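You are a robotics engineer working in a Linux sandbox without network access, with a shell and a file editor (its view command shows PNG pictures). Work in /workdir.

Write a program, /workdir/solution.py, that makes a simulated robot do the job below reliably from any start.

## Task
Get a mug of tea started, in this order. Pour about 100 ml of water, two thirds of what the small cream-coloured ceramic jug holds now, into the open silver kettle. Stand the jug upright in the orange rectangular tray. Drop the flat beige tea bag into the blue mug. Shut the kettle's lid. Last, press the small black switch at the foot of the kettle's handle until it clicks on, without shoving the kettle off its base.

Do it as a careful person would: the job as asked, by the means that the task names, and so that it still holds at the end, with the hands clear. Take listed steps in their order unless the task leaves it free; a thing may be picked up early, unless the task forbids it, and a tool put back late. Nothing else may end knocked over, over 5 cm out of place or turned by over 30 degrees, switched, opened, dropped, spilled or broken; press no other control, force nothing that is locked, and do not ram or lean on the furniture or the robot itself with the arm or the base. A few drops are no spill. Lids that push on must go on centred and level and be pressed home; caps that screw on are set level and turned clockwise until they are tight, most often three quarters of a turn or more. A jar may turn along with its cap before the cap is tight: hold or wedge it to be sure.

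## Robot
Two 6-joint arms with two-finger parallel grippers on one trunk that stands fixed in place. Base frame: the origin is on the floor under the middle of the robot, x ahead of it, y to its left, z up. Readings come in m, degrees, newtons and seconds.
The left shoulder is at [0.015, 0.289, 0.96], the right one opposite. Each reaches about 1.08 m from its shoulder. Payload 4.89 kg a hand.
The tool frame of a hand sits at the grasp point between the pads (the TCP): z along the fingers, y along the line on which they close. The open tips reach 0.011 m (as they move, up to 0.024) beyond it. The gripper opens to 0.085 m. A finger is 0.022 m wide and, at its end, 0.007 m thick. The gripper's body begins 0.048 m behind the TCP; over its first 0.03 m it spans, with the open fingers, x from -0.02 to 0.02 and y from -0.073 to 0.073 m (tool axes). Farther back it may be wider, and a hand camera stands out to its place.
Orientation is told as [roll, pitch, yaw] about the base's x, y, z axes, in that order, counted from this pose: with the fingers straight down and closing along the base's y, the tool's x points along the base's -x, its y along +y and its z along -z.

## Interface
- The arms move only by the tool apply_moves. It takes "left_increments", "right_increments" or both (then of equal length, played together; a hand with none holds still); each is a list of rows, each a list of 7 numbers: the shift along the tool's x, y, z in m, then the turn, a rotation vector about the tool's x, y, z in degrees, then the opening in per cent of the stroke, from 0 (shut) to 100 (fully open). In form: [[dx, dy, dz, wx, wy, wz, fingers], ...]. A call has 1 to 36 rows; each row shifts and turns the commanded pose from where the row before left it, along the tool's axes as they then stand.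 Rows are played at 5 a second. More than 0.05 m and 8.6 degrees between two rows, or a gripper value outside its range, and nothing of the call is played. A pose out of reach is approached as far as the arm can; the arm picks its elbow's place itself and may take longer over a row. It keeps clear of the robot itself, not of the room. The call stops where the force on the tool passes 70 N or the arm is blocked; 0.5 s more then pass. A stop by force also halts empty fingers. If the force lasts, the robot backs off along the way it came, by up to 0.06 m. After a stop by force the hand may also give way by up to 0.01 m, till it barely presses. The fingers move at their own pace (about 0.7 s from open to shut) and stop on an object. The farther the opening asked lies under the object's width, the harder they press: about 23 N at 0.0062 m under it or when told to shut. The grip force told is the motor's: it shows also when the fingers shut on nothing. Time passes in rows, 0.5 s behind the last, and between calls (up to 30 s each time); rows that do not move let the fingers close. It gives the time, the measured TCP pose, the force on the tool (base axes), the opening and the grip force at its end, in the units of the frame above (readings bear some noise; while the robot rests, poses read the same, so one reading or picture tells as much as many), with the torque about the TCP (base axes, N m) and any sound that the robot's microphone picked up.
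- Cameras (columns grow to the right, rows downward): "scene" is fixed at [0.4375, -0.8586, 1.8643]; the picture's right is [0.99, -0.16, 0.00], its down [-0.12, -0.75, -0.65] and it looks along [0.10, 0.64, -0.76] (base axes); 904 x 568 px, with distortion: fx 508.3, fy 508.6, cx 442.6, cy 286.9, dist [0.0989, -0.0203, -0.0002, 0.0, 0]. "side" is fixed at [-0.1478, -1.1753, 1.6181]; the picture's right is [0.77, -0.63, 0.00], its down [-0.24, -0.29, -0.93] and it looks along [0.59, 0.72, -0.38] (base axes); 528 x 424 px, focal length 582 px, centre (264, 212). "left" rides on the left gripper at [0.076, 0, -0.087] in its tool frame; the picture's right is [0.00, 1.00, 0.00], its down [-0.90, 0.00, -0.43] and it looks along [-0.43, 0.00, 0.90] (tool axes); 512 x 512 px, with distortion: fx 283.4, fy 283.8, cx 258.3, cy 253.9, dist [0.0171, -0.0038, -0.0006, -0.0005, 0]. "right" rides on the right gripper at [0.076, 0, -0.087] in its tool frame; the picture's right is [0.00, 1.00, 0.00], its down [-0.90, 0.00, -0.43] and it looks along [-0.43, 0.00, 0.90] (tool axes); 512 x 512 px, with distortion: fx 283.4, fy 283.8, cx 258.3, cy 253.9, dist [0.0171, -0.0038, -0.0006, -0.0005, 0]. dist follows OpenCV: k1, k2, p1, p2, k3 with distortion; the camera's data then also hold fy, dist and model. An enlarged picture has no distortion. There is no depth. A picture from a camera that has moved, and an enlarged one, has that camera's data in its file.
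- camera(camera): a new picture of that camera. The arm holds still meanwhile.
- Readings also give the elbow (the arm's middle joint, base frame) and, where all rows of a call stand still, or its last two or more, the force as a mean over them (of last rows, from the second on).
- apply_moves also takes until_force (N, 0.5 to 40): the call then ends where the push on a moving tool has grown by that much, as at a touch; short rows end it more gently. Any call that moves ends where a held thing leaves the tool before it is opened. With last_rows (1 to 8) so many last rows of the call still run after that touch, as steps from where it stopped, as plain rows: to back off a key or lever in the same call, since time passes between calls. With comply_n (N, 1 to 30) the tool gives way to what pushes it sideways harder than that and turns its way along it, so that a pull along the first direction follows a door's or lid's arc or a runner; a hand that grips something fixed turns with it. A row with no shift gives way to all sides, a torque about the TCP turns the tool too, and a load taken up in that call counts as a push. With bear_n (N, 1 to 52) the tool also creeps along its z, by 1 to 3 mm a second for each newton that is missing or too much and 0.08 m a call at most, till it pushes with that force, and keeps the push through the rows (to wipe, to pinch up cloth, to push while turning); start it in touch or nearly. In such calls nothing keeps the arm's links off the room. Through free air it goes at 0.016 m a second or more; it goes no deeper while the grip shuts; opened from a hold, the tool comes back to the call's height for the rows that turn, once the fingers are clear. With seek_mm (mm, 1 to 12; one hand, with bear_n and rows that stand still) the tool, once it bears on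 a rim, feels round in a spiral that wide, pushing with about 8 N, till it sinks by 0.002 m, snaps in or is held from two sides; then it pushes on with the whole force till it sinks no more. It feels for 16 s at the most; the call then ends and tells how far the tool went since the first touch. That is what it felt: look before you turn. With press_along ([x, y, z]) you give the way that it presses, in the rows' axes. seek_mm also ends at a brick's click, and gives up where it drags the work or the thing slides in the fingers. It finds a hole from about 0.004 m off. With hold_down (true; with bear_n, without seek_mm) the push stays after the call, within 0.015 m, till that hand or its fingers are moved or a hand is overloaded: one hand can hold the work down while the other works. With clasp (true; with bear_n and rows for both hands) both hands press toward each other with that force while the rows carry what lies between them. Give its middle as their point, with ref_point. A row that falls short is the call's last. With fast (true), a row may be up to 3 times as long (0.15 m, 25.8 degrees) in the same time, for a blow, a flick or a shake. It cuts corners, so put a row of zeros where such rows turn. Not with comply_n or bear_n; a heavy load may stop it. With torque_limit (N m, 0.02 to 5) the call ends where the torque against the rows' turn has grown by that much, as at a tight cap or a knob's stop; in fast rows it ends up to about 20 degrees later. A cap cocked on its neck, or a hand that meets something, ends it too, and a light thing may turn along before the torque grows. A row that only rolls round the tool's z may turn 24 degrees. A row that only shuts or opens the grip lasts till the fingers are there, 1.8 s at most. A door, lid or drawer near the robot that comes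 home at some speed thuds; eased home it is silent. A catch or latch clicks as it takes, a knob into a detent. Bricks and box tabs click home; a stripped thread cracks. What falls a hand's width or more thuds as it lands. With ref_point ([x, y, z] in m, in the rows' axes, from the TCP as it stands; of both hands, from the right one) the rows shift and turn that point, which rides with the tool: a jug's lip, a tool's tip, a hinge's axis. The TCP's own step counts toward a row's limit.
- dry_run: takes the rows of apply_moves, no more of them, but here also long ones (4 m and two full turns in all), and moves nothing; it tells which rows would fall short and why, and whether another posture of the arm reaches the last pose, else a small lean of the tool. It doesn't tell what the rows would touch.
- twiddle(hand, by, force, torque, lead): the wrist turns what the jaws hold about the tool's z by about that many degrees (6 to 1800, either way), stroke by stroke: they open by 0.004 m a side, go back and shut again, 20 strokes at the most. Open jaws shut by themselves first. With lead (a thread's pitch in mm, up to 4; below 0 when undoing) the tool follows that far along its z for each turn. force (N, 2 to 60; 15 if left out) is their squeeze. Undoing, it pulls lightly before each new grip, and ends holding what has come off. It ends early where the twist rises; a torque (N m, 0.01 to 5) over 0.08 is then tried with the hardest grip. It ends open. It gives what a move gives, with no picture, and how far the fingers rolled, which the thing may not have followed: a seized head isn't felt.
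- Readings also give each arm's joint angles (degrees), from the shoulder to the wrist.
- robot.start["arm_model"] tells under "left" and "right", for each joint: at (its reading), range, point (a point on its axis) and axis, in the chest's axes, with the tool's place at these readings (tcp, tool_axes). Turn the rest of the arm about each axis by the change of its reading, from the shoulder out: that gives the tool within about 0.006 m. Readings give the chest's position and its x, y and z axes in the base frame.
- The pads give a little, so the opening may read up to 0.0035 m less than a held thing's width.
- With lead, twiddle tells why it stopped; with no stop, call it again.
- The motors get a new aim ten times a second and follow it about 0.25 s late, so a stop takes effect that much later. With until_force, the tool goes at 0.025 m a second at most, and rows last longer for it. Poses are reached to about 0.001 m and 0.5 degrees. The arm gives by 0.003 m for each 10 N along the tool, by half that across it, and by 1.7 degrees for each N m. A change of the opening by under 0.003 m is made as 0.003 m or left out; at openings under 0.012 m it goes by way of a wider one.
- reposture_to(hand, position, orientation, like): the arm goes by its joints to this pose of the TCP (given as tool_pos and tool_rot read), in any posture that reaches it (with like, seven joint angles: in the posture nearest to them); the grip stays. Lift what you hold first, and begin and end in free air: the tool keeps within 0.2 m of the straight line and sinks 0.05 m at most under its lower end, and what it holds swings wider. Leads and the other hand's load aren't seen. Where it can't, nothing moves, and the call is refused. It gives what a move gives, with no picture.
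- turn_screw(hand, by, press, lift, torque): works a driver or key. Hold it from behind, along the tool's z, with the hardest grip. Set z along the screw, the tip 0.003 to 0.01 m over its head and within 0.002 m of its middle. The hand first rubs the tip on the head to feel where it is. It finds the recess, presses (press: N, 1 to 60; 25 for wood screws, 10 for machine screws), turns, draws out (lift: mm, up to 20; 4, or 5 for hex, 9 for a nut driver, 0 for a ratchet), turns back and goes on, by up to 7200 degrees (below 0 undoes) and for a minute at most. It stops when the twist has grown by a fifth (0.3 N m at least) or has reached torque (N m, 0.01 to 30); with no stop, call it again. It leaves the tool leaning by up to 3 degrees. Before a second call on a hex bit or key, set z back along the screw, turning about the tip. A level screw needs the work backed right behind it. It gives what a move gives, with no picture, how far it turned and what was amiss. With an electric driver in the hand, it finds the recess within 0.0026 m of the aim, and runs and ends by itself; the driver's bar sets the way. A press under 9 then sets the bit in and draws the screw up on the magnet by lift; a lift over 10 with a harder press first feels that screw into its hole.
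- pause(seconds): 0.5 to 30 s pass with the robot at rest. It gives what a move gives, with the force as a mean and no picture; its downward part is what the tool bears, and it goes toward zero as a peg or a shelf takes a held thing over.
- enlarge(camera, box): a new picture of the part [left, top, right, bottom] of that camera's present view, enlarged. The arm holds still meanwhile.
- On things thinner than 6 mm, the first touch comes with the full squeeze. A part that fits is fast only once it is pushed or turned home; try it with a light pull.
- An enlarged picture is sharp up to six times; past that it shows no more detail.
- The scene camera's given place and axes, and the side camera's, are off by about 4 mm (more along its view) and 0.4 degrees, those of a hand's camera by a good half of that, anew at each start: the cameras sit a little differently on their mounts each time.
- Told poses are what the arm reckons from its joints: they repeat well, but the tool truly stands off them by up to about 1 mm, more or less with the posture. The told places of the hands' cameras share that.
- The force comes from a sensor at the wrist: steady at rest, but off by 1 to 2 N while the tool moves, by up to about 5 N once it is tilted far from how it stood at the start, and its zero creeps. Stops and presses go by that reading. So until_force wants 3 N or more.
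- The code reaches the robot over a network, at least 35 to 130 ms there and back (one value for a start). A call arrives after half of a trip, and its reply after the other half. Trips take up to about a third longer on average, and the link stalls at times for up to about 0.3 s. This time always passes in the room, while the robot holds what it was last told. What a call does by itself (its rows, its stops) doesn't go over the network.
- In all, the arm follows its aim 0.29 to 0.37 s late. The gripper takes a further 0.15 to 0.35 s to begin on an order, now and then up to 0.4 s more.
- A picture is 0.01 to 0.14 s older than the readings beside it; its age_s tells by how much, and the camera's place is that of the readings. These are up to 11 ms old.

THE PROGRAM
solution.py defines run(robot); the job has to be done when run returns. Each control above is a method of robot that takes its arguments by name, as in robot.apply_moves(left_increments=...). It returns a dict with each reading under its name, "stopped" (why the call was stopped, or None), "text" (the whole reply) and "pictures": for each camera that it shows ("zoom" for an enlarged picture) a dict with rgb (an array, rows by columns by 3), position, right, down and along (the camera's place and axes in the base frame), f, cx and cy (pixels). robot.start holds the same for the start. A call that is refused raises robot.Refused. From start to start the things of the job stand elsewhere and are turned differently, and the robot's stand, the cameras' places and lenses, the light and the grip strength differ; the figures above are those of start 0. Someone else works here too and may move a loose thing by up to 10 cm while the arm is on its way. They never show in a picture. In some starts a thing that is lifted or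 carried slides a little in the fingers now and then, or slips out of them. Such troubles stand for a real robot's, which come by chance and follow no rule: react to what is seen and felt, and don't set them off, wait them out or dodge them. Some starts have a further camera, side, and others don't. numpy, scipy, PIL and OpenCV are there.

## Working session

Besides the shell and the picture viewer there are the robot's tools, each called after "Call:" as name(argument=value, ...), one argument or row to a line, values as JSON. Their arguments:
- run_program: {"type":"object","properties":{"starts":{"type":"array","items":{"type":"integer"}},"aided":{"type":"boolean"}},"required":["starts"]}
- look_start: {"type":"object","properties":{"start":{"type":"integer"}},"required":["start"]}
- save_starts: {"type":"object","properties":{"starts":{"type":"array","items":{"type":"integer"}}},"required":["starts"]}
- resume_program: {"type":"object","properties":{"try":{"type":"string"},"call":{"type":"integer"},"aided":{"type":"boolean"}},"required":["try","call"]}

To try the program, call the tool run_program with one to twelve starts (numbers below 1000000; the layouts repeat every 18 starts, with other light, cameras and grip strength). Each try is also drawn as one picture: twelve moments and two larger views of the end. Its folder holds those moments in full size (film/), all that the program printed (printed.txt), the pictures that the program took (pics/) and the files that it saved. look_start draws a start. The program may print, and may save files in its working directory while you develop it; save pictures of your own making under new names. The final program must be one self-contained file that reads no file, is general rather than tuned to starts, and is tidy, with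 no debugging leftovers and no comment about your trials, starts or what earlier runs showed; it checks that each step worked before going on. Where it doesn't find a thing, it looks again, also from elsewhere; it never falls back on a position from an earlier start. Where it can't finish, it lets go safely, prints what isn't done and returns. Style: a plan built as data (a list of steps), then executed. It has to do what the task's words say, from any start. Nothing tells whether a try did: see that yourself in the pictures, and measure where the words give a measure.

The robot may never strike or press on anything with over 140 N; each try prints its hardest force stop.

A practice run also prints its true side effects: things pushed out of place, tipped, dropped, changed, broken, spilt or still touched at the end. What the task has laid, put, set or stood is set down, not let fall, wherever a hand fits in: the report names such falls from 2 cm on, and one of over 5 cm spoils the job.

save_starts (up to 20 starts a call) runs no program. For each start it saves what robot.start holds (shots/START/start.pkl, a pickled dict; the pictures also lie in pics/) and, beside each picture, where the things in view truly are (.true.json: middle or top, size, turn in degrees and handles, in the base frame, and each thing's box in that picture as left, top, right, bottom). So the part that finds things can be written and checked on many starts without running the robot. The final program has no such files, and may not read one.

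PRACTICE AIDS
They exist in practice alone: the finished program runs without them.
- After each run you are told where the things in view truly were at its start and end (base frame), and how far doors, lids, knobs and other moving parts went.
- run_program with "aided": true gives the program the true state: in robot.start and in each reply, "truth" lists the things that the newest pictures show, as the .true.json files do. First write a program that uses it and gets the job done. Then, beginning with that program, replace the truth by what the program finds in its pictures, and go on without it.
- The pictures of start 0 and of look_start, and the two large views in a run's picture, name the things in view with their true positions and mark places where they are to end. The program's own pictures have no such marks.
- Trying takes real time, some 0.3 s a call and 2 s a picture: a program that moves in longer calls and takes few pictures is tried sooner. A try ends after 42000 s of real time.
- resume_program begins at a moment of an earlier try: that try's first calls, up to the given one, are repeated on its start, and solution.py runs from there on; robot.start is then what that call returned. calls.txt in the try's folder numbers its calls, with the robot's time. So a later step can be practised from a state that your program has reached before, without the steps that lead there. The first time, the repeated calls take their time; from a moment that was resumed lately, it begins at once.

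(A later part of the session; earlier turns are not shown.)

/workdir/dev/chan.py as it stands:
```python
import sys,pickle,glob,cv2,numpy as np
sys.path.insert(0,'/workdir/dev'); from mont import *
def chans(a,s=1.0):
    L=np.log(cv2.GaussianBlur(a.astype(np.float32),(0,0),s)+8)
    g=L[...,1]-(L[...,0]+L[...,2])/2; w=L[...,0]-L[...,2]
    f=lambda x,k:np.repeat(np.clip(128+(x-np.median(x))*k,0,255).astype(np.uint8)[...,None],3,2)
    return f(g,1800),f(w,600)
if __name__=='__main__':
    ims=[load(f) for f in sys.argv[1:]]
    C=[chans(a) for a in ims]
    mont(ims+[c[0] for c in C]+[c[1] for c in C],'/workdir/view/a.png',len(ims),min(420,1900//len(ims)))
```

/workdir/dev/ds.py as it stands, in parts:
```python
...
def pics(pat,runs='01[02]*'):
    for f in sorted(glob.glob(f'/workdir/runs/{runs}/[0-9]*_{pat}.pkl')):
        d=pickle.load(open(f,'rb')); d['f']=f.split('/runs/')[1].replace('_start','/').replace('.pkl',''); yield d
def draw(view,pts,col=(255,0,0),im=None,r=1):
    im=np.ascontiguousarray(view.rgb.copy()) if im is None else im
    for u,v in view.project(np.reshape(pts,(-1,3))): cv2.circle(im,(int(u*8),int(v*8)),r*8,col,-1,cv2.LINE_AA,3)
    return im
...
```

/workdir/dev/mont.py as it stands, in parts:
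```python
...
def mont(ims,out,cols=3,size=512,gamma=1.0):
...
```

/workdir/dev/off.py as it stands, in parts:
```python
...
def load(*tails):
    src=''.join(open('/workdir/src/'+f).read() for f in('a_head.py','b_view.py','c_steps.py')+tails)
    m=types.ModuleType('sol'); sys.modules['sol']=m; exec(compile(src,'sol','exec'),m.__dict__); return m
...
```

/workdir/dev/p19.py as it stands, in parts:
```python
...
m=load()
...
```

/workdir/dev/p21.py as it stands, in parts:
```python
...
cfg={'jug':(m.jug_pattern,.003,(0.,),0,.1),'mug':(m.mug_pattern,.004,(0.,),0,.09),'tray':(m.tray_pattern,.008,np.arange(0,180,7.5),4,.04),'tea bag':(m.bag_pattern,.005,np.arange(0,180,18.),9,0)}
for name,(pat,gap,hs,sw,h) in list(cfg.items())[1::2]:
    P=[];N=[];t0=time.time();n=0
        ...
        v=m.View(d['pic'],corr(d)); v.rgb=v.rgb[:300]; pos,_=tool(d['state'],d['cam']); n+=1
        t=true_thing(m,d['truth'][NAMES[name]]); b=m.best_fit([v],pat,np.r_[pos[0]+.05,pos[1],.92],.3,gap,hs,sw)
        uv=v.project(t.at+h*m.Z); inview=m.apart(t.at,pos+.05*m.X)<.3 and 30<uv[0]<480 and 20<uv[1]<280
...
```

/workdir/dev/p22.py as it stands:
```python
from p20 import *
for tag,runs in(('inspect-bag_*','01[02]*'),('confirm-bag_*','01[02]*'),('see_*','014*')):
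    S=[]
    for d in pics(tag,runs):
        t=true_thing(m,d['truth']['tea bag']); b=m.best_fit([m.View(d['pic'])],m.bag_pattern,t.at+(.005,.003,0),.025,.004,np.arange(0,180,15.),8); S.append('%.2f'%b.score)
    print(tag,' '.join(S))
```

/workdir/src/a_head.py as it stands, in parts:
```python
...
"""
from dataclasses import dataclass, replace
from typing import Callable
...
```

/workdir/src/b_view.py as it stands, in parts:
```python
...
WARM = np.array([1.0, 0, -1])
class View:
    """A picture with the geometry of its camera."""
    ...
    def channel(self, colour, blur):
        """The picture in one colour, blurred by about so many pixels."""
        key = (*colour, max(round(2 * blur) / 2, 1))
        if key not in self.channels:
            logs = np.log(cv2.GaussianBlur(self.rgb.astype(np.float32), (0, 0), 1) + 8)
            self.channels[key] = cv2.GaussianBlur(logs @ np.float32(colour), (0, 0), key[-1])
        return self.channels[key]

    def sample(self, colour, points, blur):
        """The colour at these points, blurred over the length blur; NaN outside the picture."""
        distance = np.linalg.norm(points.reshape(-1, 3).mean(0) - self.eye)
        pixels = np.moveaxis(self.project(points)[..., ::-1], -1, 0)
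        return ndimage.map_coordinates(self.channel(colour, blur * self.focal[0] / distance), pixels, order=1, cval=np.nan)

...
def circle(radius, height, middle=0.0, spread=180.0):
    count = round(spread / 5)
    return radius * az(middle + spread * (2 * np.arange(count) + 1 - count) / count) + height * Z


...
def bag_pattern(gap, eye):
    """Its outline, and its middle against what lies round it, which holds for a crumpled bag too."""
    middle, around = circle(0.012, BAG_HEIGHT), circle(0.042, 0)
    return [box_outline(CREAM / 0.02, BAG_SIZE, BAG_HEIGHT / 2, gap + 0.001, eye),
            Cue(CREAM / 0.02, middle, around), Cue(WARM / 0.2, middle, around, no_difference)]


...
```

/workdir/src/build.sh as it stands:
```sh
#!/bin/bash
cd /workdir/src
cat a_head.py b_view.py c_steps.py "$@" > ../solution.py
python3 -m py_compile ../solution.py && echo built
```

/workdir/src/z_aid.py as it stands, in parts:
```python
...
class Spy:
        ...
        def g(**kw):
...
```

```bash
cd /workdir/src; python3 - <<'EOF'
s=open('b_view.py').read()
s=s.replace('''    def sample(self''','''    def plain(self):
        """This view without its strong colours: they are painted over with the usual one, the worktop's."""
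        view, warm = copy.copy(self), self.channel(WARM, 1)
        strong = ndimage.binary_dilation(np.abs(warm - np.median(warm)) > 0.25, iterations=3)
        view.rgb, view.channels = np.where(strong[..., None], np.median(self.rgb, (0, 1)), self.rgb), {}
        return view

    def sample(self''')
open('b_view.py','w').write(s)
s=open('a_head.py').read().replace("from dataclasses","import copy\nfrom dataclasses",1)
open('a_head.py','w').write(s)
EOF
cd ../dev; sed -i "s/list(cfg.items())\[1::2\]/list(cfg.items())[3:]/; s/b=m.best_fit(\[v\],pat/b=m.best_fit([v.plain()],pat/" p21.py; sed -i "s/m.View(d\['pic'\])\]/m.View(d['pic']).plain()]/" p22.py; python3 p21.py | tail -3; python3 p22.py; sed -i 's/, Cue(WARM \/ 0.2, middle, around, no_difference)\]/]/' ../src/b_view.py;  python3 p21.py | tail -3; python3 p22.py
```

```text
within run [0.2061 0.1848 0.1903] between [0.4442 0.4099 0.5096]
tea bag 3.6s pos [(0.38, 2), (0.4, 2), (0.41, 2), (0.44, 2), (0.44, 2), (0.45, 3), (0.46, 1), (0.47, 1), (0.48, 4), (0.52, 1), (0.53, 1), (0.54, 1), (0.55, 1), (0.55, 1), (0.57, 2)] 
  neg [(0.41, '221/002', [0.47, 0.53]), (0.34, '233/002', [0.52, 0.54]), (0.34, '224/000', [0.51, -0.66]), (0.32, '231/000', [0.65, -0.66]), (0.31, '227/002', [0.59, 0.5]), (0.31, '219/002', [0.47, 0.54])]
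inspect-bag_* 0.54 0.52 0.58 0.45 0.41 0.55 0.09 0.00 0.00 0.54 0.54 0.56 0.49 0.42 0.49 0.54 0.55 0.56 0.57
confirm-bag_* 0.50 0.52 0.53 0.53 0.48 0.52 0.50 0.51 0.52 0.50 0.48 0.49 0.51 0.55 0.52 0.52
see_* 0.29 0.29 0.39 0.26 0.25 0.35 0.30 0.28 0.35
within run [0.2061 0.1848 0.1903] between [0.4442 0.4099 0.5096]
tea bag 2.0s pos [(0.58, 2), (0.62, 2), (0.63, 2), (0.67, 2), (0.67, 3), (0.68, 2), (0.72, 1), (0.73, 1), (0.74, 4), (0.79, 1), (0.8, 1), (0.85, 1), (0.87, 2), (0.92, 1), (0.97, 0)] 
  neg [(0.89, '221/002', [0.47, 0.53]), (0.68, '224/000', [0.57, -0.57]), (0.57, '233/000', [0.59, -0.64]), (0.54, '233/002', [0.52, 0.54]), (0.54, '220/002', [0.62, 0.39]), (0.53, '221/000', [0.57, -0.17])]
inspect-bag_* 0.92 0.98 0.88 0.69 0.73 0.87 0.16 0.00 0.00 0.85 0.86 0.89 0.75 0.66 0.79 0.86 0.88 0.88 0.91
confirm-bag_* 0.79 0.79 0.80 0.81 0.74 0.81 0.76 0.79 0.80 0.77 0.74 0.78 0.79 0.83 0.81 0.81
see_* 0.58 0.58 0.61 0.44 0.44 0.58 0.48 0.47 0.56
```

```bash
cd /workdir/dev; cat > p23.py <<'EOF'
from p20 import *
from chan import chans
ims=[];g=[]
for d in pics('search_*','012*'):
    for k,p in (('221/002',(.47,.53)),('224/000',(.51,-.66)),('231/000',(.65,-.66)),('227/002',(.59,.5))):
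        if k in d['f']:
            v=m.View(d['pic']); v.rgb=v.rgb[:300]; q=v.plain(); ims.append(draw(v,np.r_[p,.92]+m.circle(.03,0))); g.append(chans(q.rgb)[0])
mont(ims+g,'/workdir/view/a.png',4,480)
EOF
python3 p23.py
```

```text
(no output)
```

View /workdir/view/a.png

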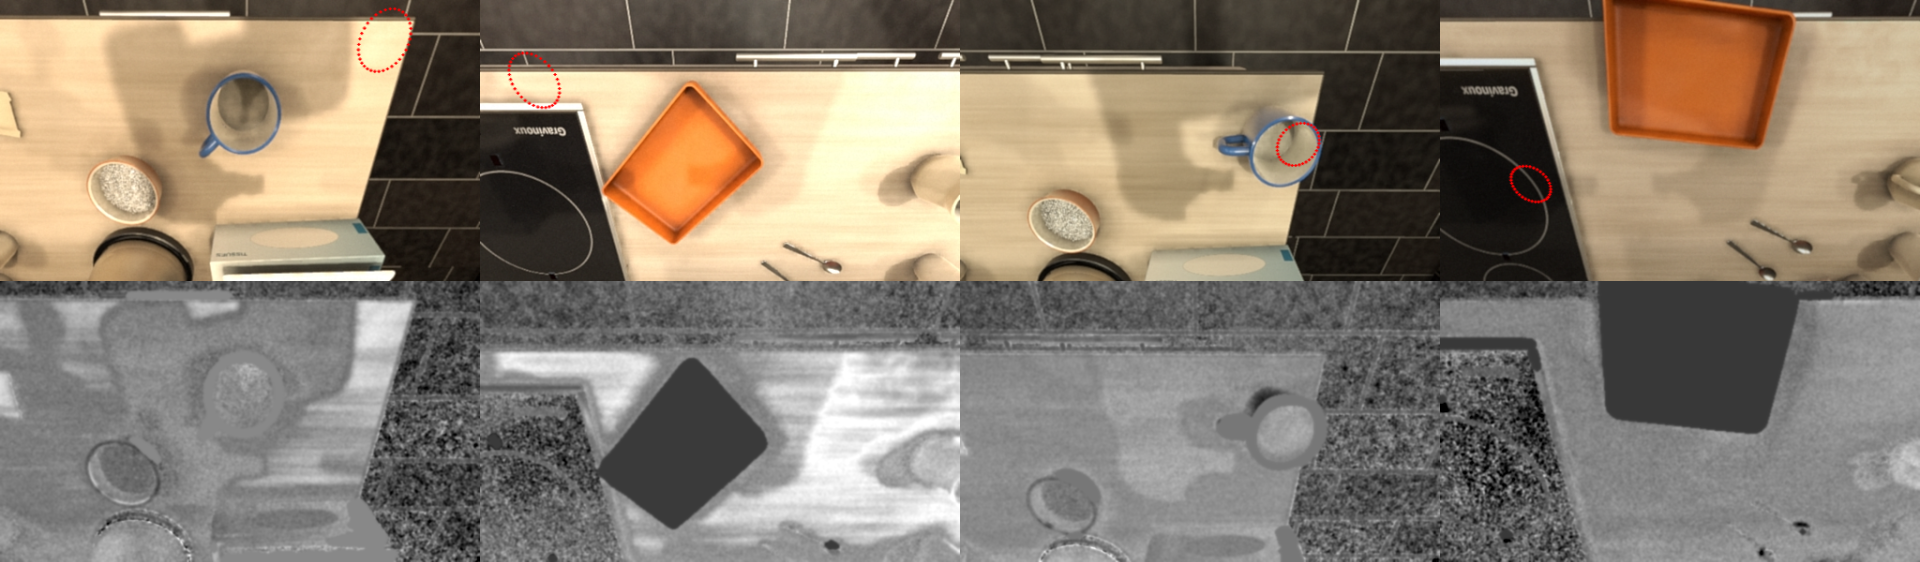

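```bash
cd /workdir; ls; ls src dev runs | head -120; wc -l src/*; cat build.sh
```

```text
__pycache__
dev
pics
runs
shots
solution.py
src
start0
view
dev:
base.py
chan.py
chan2.py
ds.py
model.py
mont.py
off.py
p1.py
p10.py
p11.py
p12.pkl
p12.py
p13.py
p14.py
p15.py
p16.py
p17.py
p18.py
p19.py
p2.py
p20.py
p21.py
p22.py
p23.py
p3.py
p4.py
p5.py
p6.pkl
p6.py
p7.py
p8.py
p9.py
t1.py
t10.py
t11.py
t12.py
t13.py
t14.py
t15.py
t16.py
t17.py
t18.py
t19.py
t2.py
t20.py
t21.pkl
t21.py
t22.py
t23.py
t24.py
t25.py
t3.py
t4.py
t4b.py
t4c.py
t5.py
t6.py
t7.py
t8.py
t9.py
truth.py
x1.py
x2.py
x3.py
x4.py

runs:
002_start12
003_start12
004_start12
005_start12
006_start12
007_start12
008_start12
009_start109
009_start116
010_start202
010_start204
010_start205
010_start206
010_start207
010_start217
011_start205
012_start216
012_start218
012_start219
012_start220
012_start221
012_start222
012_start224
012_start226
012_start227
012_start229
012_start231
012_start233
013_start218
014_start218

src:
a_head.py
b_view.py
build.sh
c_steps.py
z_aid.py
z_fake.py
z_res.py
z_res0.py
  279 src/a_head.py
  203 src/b_view.py
    4 src/build.sh
  447 src/c_steps.py
   46 src/z_aid.py
   20 src/z_fake.py
   12 src/z_res.py
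   11 src/z_res0.py
 1022 totalcat: build.sh: No such file or directory
```

```bash
cd /workdir; cat src/a_head.py
```

```text
"""Get a mug of tea started: pour, put the jug in the tray, tea bag into the mug, shut the lid, switch on.

Lengths are in m, angles in degrees, volumes in ml. A pose is a pair (position, rotation matrix) in the
base frame. Sizes of the things are constants; their places and headings are found with the cameras.
"""
import copy
from dataclasses import dataclass, replace
from typing import Callable

import cv2
import numpy as np
from scipy import ndimage
from scipy.spatial.transform import Rotation

COUNTER = 0.92          # height of the worktop
STROKE = 0.085          # full opening of a gripper
SHUT_TIP = 0.024        # shut fingers reach this far beyond the TCP
WRIST = 0.242           # from the TCP back to the middle of the wrist
WRIST_LINK = 0.1        # from there to the joint at the end of the forearm
ARM_OFFSET = 0.134      # from the plane of an arm's long links to its wrist
UPPER_ARM, FOREARM = 0.425, 0.392
CAMERA = np.array([0.076, 0.0, -0.087])     # a hand's camera, in tool axes
SIGHT = np.array([-0.146, 0.0, 0.989])      # a line of its sight that passes well clear of the fingers
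FINGERTIP = np.array([(0.0101, 0.0498, 0.003), (0.0094, 0.0501, 0.0105), (0.0092, 0.0423, 0.0105),
                      (-0.009, 0.0424, 0.0104), (-0.0107, 0.0426, -0.003)])     # its outline, as that camera sees it

JUG_HEIGHT, JUG_NECK = 0.101, 0.074                 # heights
JUG_THROAT, JUG_RIM, JUG_LIP, JUG_BELLY, JUG_HANDLE = 0.022, 0.0305, 0.033, 0.036, 0.061     # radii
JUG_INSIDE = np.array([(0.004, 0.024), (0.0235, 0.0327), (0.036, 0.0312), (0.059, 0.0274),
                       (0.076, 0.024), (0.101, 0.030)])     # (height, radius)
MUG_HEIGHT, MUG_RADIUS = 0.092, 0.039
TRAY_SIZE, TRAY_HEIGHT, TRAY_FLOOR, TRAY_WALL = np.array([0.136, 0.196]), 0.04, 0.004, 0.003
BAG_SIZE, BAG_HEIGHT = np.array([0.057, 0.045]), 0.007
KETTLE_RIM = 0.198                          # above the worktop
KETTLE_HANDLE = np.array([(0.07, 0, 0.192), (0.0995, 0, 0.1855), (0.111, 0, 0.171),
                          (0.1225, 0, 0.145), (0.1215, 0, 0.11), (0.112, 0, 0.08)])     # its middle line
PADDLE = np.array([(-0.016, -0.016, 0), (0.0095, -0.016, 0), (0.0095, 0.013, 0), (-0.016, 0.013, 0)])
HINGE_OUT, HINGE_UP = 0.056, 0.205          # lid hinge: towards the handle, above the worktop
KNOB_ALONG, KNOB_HIGH, LID_OPEN = 0.069, 0.028, 82.0
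SWITCH_TURN, SWITCH_OUT, SWITCH_UP = 24.0, 0.117, 0.041     # paddle: from the handle, the axis, the worktop

X, Y, Z = np.eye(3)
DOWN = np.diag([-1.0, 1.0, -1.0])


class Trouble(Exception):
    """A step did not work out."""


@dataclass
class Thing:
    """A place on the worktop, and the heading of the thing's handle or long side."""
    at: np.ndarray
    heading: float = 0.0
    score: float = 0.0


# ---------------------------------------------------------------- geometry

def wrap(angle, period=360.0):
    return (angle + period / 2) % period - period / 2


def az(angle):
    """The level unit vector(s) with this heading."""
    angle = np.radians(angle)
    return np.stack([np.cos(angle), np.sin(angle), np.zeros_like(angle)], -1)


def heading_of(vector):
    return np.degrees(np.arctan2(vector[1], vector[0]))


def apart(a, b):
    """Level distance between two points."""
    return float(np.hypot(*(np.asarray(a) - b)[:2]))


def turn(axis, angle):
    return Rotation.from_rotvec(np.radians(angle) * np.asarray(axis, float)).as_matrix()


def aim(heading, dip, roll=0.0):
    """Fingers point along heading, dip below the level; the camera is underneath at roll 0, on top at 180."""
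    return turn(Z, heading) @ turn(Y, dip - 90) @ DOWN @ turn(Z, roll)


def upright(yaw):
    return aim(yaw, 90)


def lowest_corner(rot):
    """From the TCP to the lowest corner or edge of the shut fingertips."""
    corners = np.array([(x, y, SHUT_TIP) for x in (-0.011, 0.011) for y in (-0.0075, 0.0075)]) @ rot.T
    return corners[corners[:, 2] < corners[:, 2].min() + 0.001].mean(0)


def lid_knob(kettle, angle, clear=0.0):
    """The point this far off the top of the lid's knob, when the lid stands open by angle."""
    out, sin, cos = az(kettle.heading), np.sin(np.radians(angle)), np.cos(np.radians(angle))
    hinge = kettle.at + HINGE_OUT * out + HINGE_UP * Z
    return hinge + KNOB_ALONG * (sin * Z - cos * out) + (KNOB_HIGH + clear) * (sin * out + cos * Z)


def distance_to(points, at, radius, height):
    """The least distance from points to a round thing that stands at this place."""
    offsets = np.reshape(points, (-1, 3)) - at
    aside = np.hypot(offsets[:, 0], offsets[:, 1]) - radius
    return np.hypot(np.maximum(aside, 0), np.maximum(offsets[:, 2] - height, 0)).min()


def room_in_tray(tray, point):
    """How far a point lies inside the tray's nearest wall."""
    return (TRAY_SIZE / 2 - TRAY_WALL - np.abs((point - tray.at) @ turn(Z, tray.heading))[:2]).min()


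def lean_and_yaw(rot):
    """Split a tool's rotation into a yaw of the downward tool, followed by a lean (rotation vector)."""
    axis = np.cross(-Z, rot[:, 2])
    lean = axis / max(np.linalg.norm(axis), 1e-9) * np.arccos(np.clip(-rot[2, 2], -1, 1))
    return lean, heading_of(-(Rotation.from_rotvec(-lean).as_matrix() @ rot)[:, 0])


def rows_through(start, poses, grip, step, swing):
    """Rows that lead from start through poses, none longer than step or turning more than swing."""
    rows = []
    for (p0, r0), (p1, r1) in zip([start, *poses], poses):
        spin = Rotation.from_matrix(r0.T @ r1).as_rotvec()
        count = int(np.ceil(max(np.linalg.norm(p1 - p0) / step, np.degrees(np.linalg.norm(spin)) / swing, 1)))
        for i in range(count):
            axes = r0 @ Rotation.from_rotvec(spin * i / count).as_matrix()
            rows.append([*(axes.T @ (p1 - p0) / count).tolist(), *(np.degrees(spin) / count).tolist(), grip])
    return rows


# ---------------------------------------------------------------- the arms

class Arm:
    """One arm with its gripper and camera."""

    def __init__(self, job, side):
        self.job, self.side = job, side
        self.sign = 1 if side == "left" else -1
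        start = job.robot.start
        self.base = np.add(start["chest position"], start["arm_model"][side]["point"][0])
        self.grip = 100.0
        self.at_rest = (self.pos, self.rot, View(start["pictures"][side]))

    def reading(self, name):
        return self.job.reply[f"{self.side}_{name}"]

    @property
    def pos(self):
        return np.array(self.reading("tool_pos"), float)

    @property
    def rot(self):
        return Rotation.from_euler("xyz", self.reading("tool_rot"), degrees=True).as_matrix() @ DOWN

    @property
    def force(self):
        return np.array(self.reading("wrist_force"), float)

    @property
    def opening(self):
        return self.reading("opening")

    def plane(self, point):
        """Heading of the plane of the arm's long links when its wrist, or a tool in that plane, is at point."""
        return heading_of(point - self.base) + self.sign * np.degrees(np.arcsin(ARM_OFFSET / apart(point, self.base)))

    def last_joints(self, pos, rot):
        """The middle of the wrist, the joint at the end of the forearm, and that joint's axis."""
        wrist = pos - WRIST * rot[:, 2]
        across = az(self.plane(wrist) + 90)
        link = np.cross(rot[:, 2], across)
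        return wrist, wrist - WRIST_LINK * link / np.linalg.norm(link), self.sign * across

    def forearm(self, pos, rot):
        """Points along the forearm in this pose, and how far upper arm and forearm have to span."""
        _, joint, across = self.last_joints(pos, rot)
        span = joint + ARM_OFFSET * across - self.base
        length = np.linalg.norm(span)
        way = span / length
        up = np.cross(way, np.cross(Z, way))
        along = (length ** 2 + UPPER_ARM ** 2 - FOREARM ** 2) / (2 * length)
        elbow = along * way + np.sqrt(max(UPPER_ARM ** 2 - along ** 2, 0)) * up / np.linalg.norm(up)
        return self.base + np.linspace(elbow, span, 40), length

    def unwound(self, pos, rot):
        """The tool's lean and yaw, the yaw counted so that the last joint stays within its single turn."""
        lean, yaw = lean_and_yaw(rot)
        middle = self.plane(pos - WRIST * rot[:, 2])
        return lean, middle + wrap(yaw - middle)

    def play(self, rows, **options):
        """Play rows; tell whether a stop ended them. Only a stop that was asked for is no trouble."""
        for i in range(0, len(rows), 36):
            reply = self.job.note(self.job.robot.apply_moves(**{f"{self.side}_increments": rows[i:i + 36]}, **options))
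            if reply["stopped"]:
                if "until_force" not in options:
                    raise Trouble(f"the {self.side} arm was stopped: {reply['stopped']}")
                return True
        return False

    def follow(self, poses, step=0.03, swing=6.0, **options):
        return self.play(rows_through((self.pos, self.rot), poses, self.grip, step, swing), **options)

    def shift(self, offset, step=0.03, **options):
        return self.follow([(self.pos + offset, self.rot)], step, **options)

    def route(self, pos, rot):
        """Poses on a straight way to (pos, rot) that turns the way round which the wrist allows."""
        (lean0, yaw0), (lean1, yaw1) = self.unwound(self.pos, self.rot), self.unwound(pos, rot)
        parts = int(abs(yaw1 - yaw0) // 30) + 1
        return [(self.pos + k * (pos - self.pos),
                 Rotation.from_rotvec(lean0 + k * (lean1 - lean0)).as_matrix() @ upright(yaw0 + k * (yaw1 - yaw0)))
                for k in np.arange(1, parts + 1) / parts]

    def go(self, pos, rot, step=0.04, swing=8.0):
        """Go through free air to a pose, and check that the arm got there."""
        self.follow(self.route(pos, rot), step, swing)
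        for _ in range(2):
            askew = np.degrees(Rotation.from_matrix(self.rot.T @ rot).magnitude())
            if np.linalg.norm(self.pos - pos) < 0.004 and askew < 2:
                return
            self.follow([(pos, rot)], step, swing)
        raise Trouble(f"the {self.side} arm does not reach {np.round(pos, 2)}")

    def travel(self, pos, rot, height=COUNTER + 0.2):
        """Go to a pose over the top of what stands on the front of the worktop."""
        if self.pos[2] < height - 0.01:
            self.shift((height - self.pos[2]) * Z)
        over = np.r_[pos[:2], max(pos[2], height)]
        self.go(over - 1.3 * max(self.forearm(over, rot)[1] - 0.8, 0) * az(self.plane(pos)), rot)
        if np.linalg.norm(self.pos - pos) > 0.004:
            self.go(pos, rot, step=0.025)

    def park(self):
        home = self.base + [0.28, 0.1 * self.sign, 0.33]
        if np.linalg.norm(self.pos - home) > 0.01:
            self.travel(home, upright(0))

    def set_grip(self, width):
        self.grip = float(np.clip(100 * width / STROKE, 0, 100))
        self.play([[0.0] * 6 + [self.grip]] * 3)

    def touch(self, offset, force, step=0.001):
        """Move slowly by offset; tell whether the tool met something on the way."""
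        return self.shift(offset, step, until_force=force)

    def press(self, depth, limit):
        """Push down, a little at a time and with limit newtons at most; tell whether something clicked."""
        zero, bottom = self.force, self.pos[2] - depth
        self.job.heard.clear()
        self.touch(-depth * Z, 3)
        for _ in range(40):
            if "click" in self.job.heard or self.pos[2] < bottom or np.linalg.norm(self.force - zero) > limit:
                break
            self.shift(-0.0012 * Z)
        return "click" in self.job.heard

    def look(self, box=None):
        """A picture from the hand's camera; one of a part of the view is sharper and better exposed."""
        robot = self.job.robot
        if box is None:
            return View(robot.camera(camera=self.side)["pictures"][self.side])
        return View(robot.enlarge(camera=self.side, box=[int(v) for v in box])["pictures"]["zoom"])

    def look_at(self, point, radius):
        """An enlarged picture of the ball with this radius about point."""
        rest_pos, rest_rot, view = self.at_rest
        point = rest_pos + rest_rot @ self.rot.T @ (point - self.pos)
        size = np.array(view.rgb.shape[1::-1])
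        half = np.clip(1.15 * radius * view.focal[0] / np.linalg.norm(point - view.eye), 43, size.min() / 2 - 1)
        middle = np.clip(view.project(point), half, size - half)
        return self.look([*(middle - half), *(middle + half)])
```

```bash
cd /workdir; cat src/b_view.py
```

```text
# ---------------------------------------------------------------- pictures

# Weights on the logarithms of red, green and blue. The last two hardly change between light and shade.
BRIGHT = np.array([1, 1, 1]) / 3
CREAM = np.array([-0.5, 1, -0.5])
WARM = np.array([1.0, 0, -1])


class View:
    """A picture with the geometry of its camera."""

    def __init__(self, picture, correction=0.0):
        self.rgb = np.asarray(picture["rgb"])
        self.eye = np.array(picture["position"], float) + correction
        self.axes = np.array([picture["right"], picture["down"], picture["along"]], float)
        self.focal = np.array([picture["f"], picture.get("fy", picture["f"])], float)
        self.centre = np.array([picture["cx"], picture["cy"]], float)
        self.dist = np.array(picture.get("dist", np.zeros(5)), float)
        self.channels = {}

    def project(self, points):
        local = (np.asarray(points, float) - self.eye) @ self.axes.T
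        flat = np.clip(local[..., :2] / np.maximum(local[..., 2:], 1e-3), -1.6, 1.6)
        if self.dist.any():
            squared = (flat ** 2).sum(-1, keepdims=True)
            flat = flat * (1 + self.dist[0] * squared + self.dist[1] * squared ** 2)
        return flat * self.focal + self.centre

    def channel(self, colour, blur):
        """The picture in one colour, blurred by about so many pixels."""
        key = (*colour, max(round(2 * blur) / 2, 1))
        if key not in self.channels:
            logs = np.log(cv2.GaussianBlur(self.rgb.astype(np.float32), (0, 0), 1) + 8)
            self.channels[key] = cv2.GaussianBlur(logs @ np.float32(colour), (0, 0), key[-1])
        return self.channels[key]

    def plain(self):
        """This view without its strong colours: they are painted over with the usual one, the worktop's."""
        view, warm = copy.copy(self), self.channel(WARM, 1)
        strong = ndimage.binary_dilation(np.abs(warm - np.median(warm)) > 0.25, iterations=3)
        view.rgb, view.channels = np.where(strong[..., None], np.median(self.rgb, (0, 1)), self.rgb), {}
        return view

    def sample(self, colour, points, blur):
        """The colour at these points, blurred over the length blur; NaN outside the picture."""
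        distance = np.linalg.norm(points.reshape(-1, 3).mean(0) - self.eye)
        pixels = np.moveaxis(self.project(points)[..., ::-1], -1, 0)
        return ndimage.map_coordinates(self.channel(colour, blur * self.focal[0] / distance), pixels, order=1, cval=np.nan)

    def agreement(self, cues, at, axes, blur, least=0.75):
        """How well (-1 to 1) the picture shows the cues of a thing with these axes, for each of the places at.

        Cues outside the picture count against the thing only when fewer than the share least are left.
        """
        def colours(cue, points):
            return self.sample(cue.colour, at[..., None, :] + points @ axes.T, blur)

        marks = np.concatenate([cue.mark(colours(cue, cue.high) - colours(cue, cue.low)) for cue in cues], -1)
        return np.nansum(marks, -1) / np.maximum(np.isfinite(marks).sum(-1), least * marks.shape[-1])


@dataclass
class Cue:
    """At each of the points high, a thing shows more of the colour than at its partner in low, by 1 or so."""
    colour: np.ndarray
    high: np.ndarray
    low: np.ndarray
    mark: Callable = np.tanh


def either_way(difference):
    return np.tanh(np.abs(difference))


def no_difference(difference):
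    return -2 * np.tanh(difference ** 2)


def circle(radius, height, middle=0.0, spread=180.0):
    count = round(spread / 5)
    return radius * az(middle + spread * (2 * np.arange(count) + 1 - count) / count) + height * Z


def round_edge(colour, radius, height, gap, *arc):
    """A level circle, or an arc of it, with more of the colour inside than outside."""
    return Cue(colour, circle(radius - gap, height, *arc), circle(radius + gap, height, *arc))


def line_edge(colour, corners, eye, left, right):
    """Along the line through corners: more of the colour this far to its left than that far to its right."""
    corners = np.array(corners)
    line = np.linspace(corners[:-1], corners[1:], 8, axis=1)[:, 1:-1]
    aside = np.cross(np.diff(corners, axis=0)[:, None], line - eye).reshape(-1, 3)
    line, aside = line.reshape(-1, 3), aside / np.linalg.norm(aside, axis=1, keepdims=True)
    return Cue(colour, line + left * aside, line - right * aside)


def box_outline(colour, size, height, gap, eye):
    """The outline, as seen from eye, of a low box that has more of the colour than its surroundings."""
    along = np.linspace(-0.4, 0.4, 9)[:, None]
    out = np.repeat(az(np.arange(0.0, 360, 90)), len(along), 0)
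    points = (out / 2 + np.tile(along, (4, 1)) * np.cross(Z, out)) * (*size, 0)
    points[:, 2] = np.where(((eye - points) * out).sum(1) > 0, 0, height)
    return Cue(colour, points - gap * out, points + gap * out)


# A pattern gives a thing's cues, in its own axes, for a gap between their points and a place of the camera.

def fingers_pattern(gap, eye):
    """The dark tips of the open fingers."""
    return [line_edge(-BRIGHT / 0.7, corners, eye, gap, gap) for corners in (FINGERTIP, FINGERTIP[::-1] * (1, -1, 1))]


def jug_pattern(gap, eye):
    """The bright cream lip, and the grey water in the throat."""
    rim, inside, outside = (circle(JUG_RIM + side * (gap + 0.002), JUG_HEIGHT - 0.0023) for side in (0, -1, 1))
    return [Cue(CREAM / 0.02, rim, inside), Cue(CREAM / 0.02, rim, outside),
            Cue(BRIGHT / 0.1, rim, inside), Cue(BRIGHT / 0.1, rim, outside), Cue(-WARM / 0.05, rim, outside),
            round_edge(-WARM / 0.08, JUG_THROAT, JUG_NECK, gap)]


def held_jug_pattern(gap, eye):
    """About the middle of its top: the inner edge of the lip, its outline, and the near edge of the throat."""
    return [round_edge(-CREAM / 0.02, 0.029, -0.0015, gap),
            replace(round_edge(BRIGHT / 0.15, JUG_LIP, -0.0025, gap, 0, 120), mark=either_way),
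            round_edge(-WARM / 0.15, JUG_THROAT, -0.0285, gap, 180, 90)]


def mug_pattern(gap, eye):
    """The blue rim."""
    rim, inside, outside = (circle(MUG_RADIUS - 0.001 + side * (gap + 0.0015), MUG_HEIGHT - 0.001) for side in (0, -1, 1))
    return [Cue(-WARM / 0.35, rim, inside), Cue(-WARM / 0.35, rim, outside)]


def tray_pattern(gap, eye):
    return [box_outline(WARM / 0.9, TRAY_SIZE, TRAY_HEIGHT, gap + 0.002, eye)]


def bag_pattern(gap, eye):
    """Its outline, and its middle against what lies round it, which holds for a crumpled bag too."""
    middle, around = circle(0.012, BAG_HEIGHT), circle(0.042, 0)
    return [box_outline(CREAM / 0.02, BAG_SIZE, BAG_HEIGHT / 2, gap + 0.001, eye),
            Cue(CREAM / 0.02, middle, around)]


def kettle_body_pattern(gap, eye):
    """The near edges of the black base, of the silver wall and of the dark mouth."""
    front = heading_of(eye)
    return [round_edge(-BRIGHT / 0.5, 0.091, -0.001, gap, front, 75),
            round_edge(BRIGHT / 0.5, 0.081, 0.029, gap, front, 75),
            round_edge(-BRIGHT / 0.5, 0.052, KETTLE_RIM + 0.0045, 2.5 * gap, front, 45)]


def kettle_pattern(gap, eye):
    return kettle_body_pattern(gap, eye) + [line_edge(-BRIGHT / 0.3, corners, eye, gap - 0.012, gap + 0.012)
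                                            for corners in (KETTLE_HANDLE, KETTLE_HANDLE[::-1])]


def paddle_pattern(gap, eye):
    """About the point to be pressed: the black paddle against the brown shade under it."""
    return [line_edge(colour, PADDLE, eye, gap, gap) for colour in (-BRIGHT / 0.3, -WARM / 0.15)]


def best_fit(views, pattern, near, within, gap, angles=(0.0,), swing=0.0,
             frame=lambda angle: turn(Z, angle), level=True, least_gap=0.0015):
    """Where a pattern fits the views best: on a grid of places and angles, and then on ever finer ones."""
    best, step = Thing(near), gap
    for _ in range(4):
        steps = np.arange(-round(within / step), round(within / step) + 1) * step
        shifts = np.stack(np.meshgrid(steps, steps, 0.0 if level else steps), -1).reshape(-1, 3)
        spots = best.at + shifts[np.linalg.norm(shifts, axis=1) < within + step]
        scores = np.array([sum(view.agreement(pattern(gap, (view.eye - best.at) @ axes), spots, axes, gap / 2)
                               for view in views) for axes in map(frame, angles)])
        i, k = np.unravel_index(scores.argmax(), scores.shape)
        best = Thing(spots[k], angles[i], scores[i, k] / len(views))
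        within, step, gap = 1.5 * step, step / 2, max(gap / 2, least_gap)
        angles, swing = best.heading + np.unique(swing * np.linspace(-1, 1, 7)), swing / 2
    return best


def camera_correction(view, pos, rot):
    """How far a hand's camera sits from where it is said to, in tool axes: it shows by the open fingers."""
    seen = best_fit([view], fingers_pattern, pos, 0.011, 0.0012, frame=lambda _: rot, level=False, least_gap=0.0005)
    return rot.T @ (pos - seen.at) * (seen.score > 0.45)


def handle_heading(views, at):
    """Where the jug's handle points: it is a cream stripe with sharp edges."""
    arc = np.radians(np.linspace(20, 70, 12))[:, None]
    line = (0.034 + 0.023 * np.sin(arc)) * X + (0.059 + 0.024 * np.cos(arc)) * Z
    cues = [cue for side in (Y, -Y) for cue in (
        Cue(CREAM / 0.02, line + 0.002 * side, line + 0.0075 * side),
        Cue(BRIGHT / 0.06, line + 0.0033 * side, line + 0.005 * side, mark=either_way))]
    return max(np.arange(0.0, 360, 2), key=lambda heading: sum(
        view.agreement(cues, at, turn(Z, heading), 0.0004) for view in views))


def fit_held_jug(view, foot, axes, pivot):
    """The foot and axes of a held jug, which may have slid and swung about the line pivot, and the fit's score."""
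    top = best_fit([view], held_jug_pattern, foot + JUG_HEIGHT * axes[:, 2], 0.017, 0.0018, np.arange(-21.0, 22, 3), 6,
                   frame=lambda angle: turn(pivot, angle) @ axes, level=False, least_gap=0.0007)
    axes = turn(pivot, top.heading) @ axes
    return top.at - JUG_HEIGHT * axes[:, 2], axes, top.score
```

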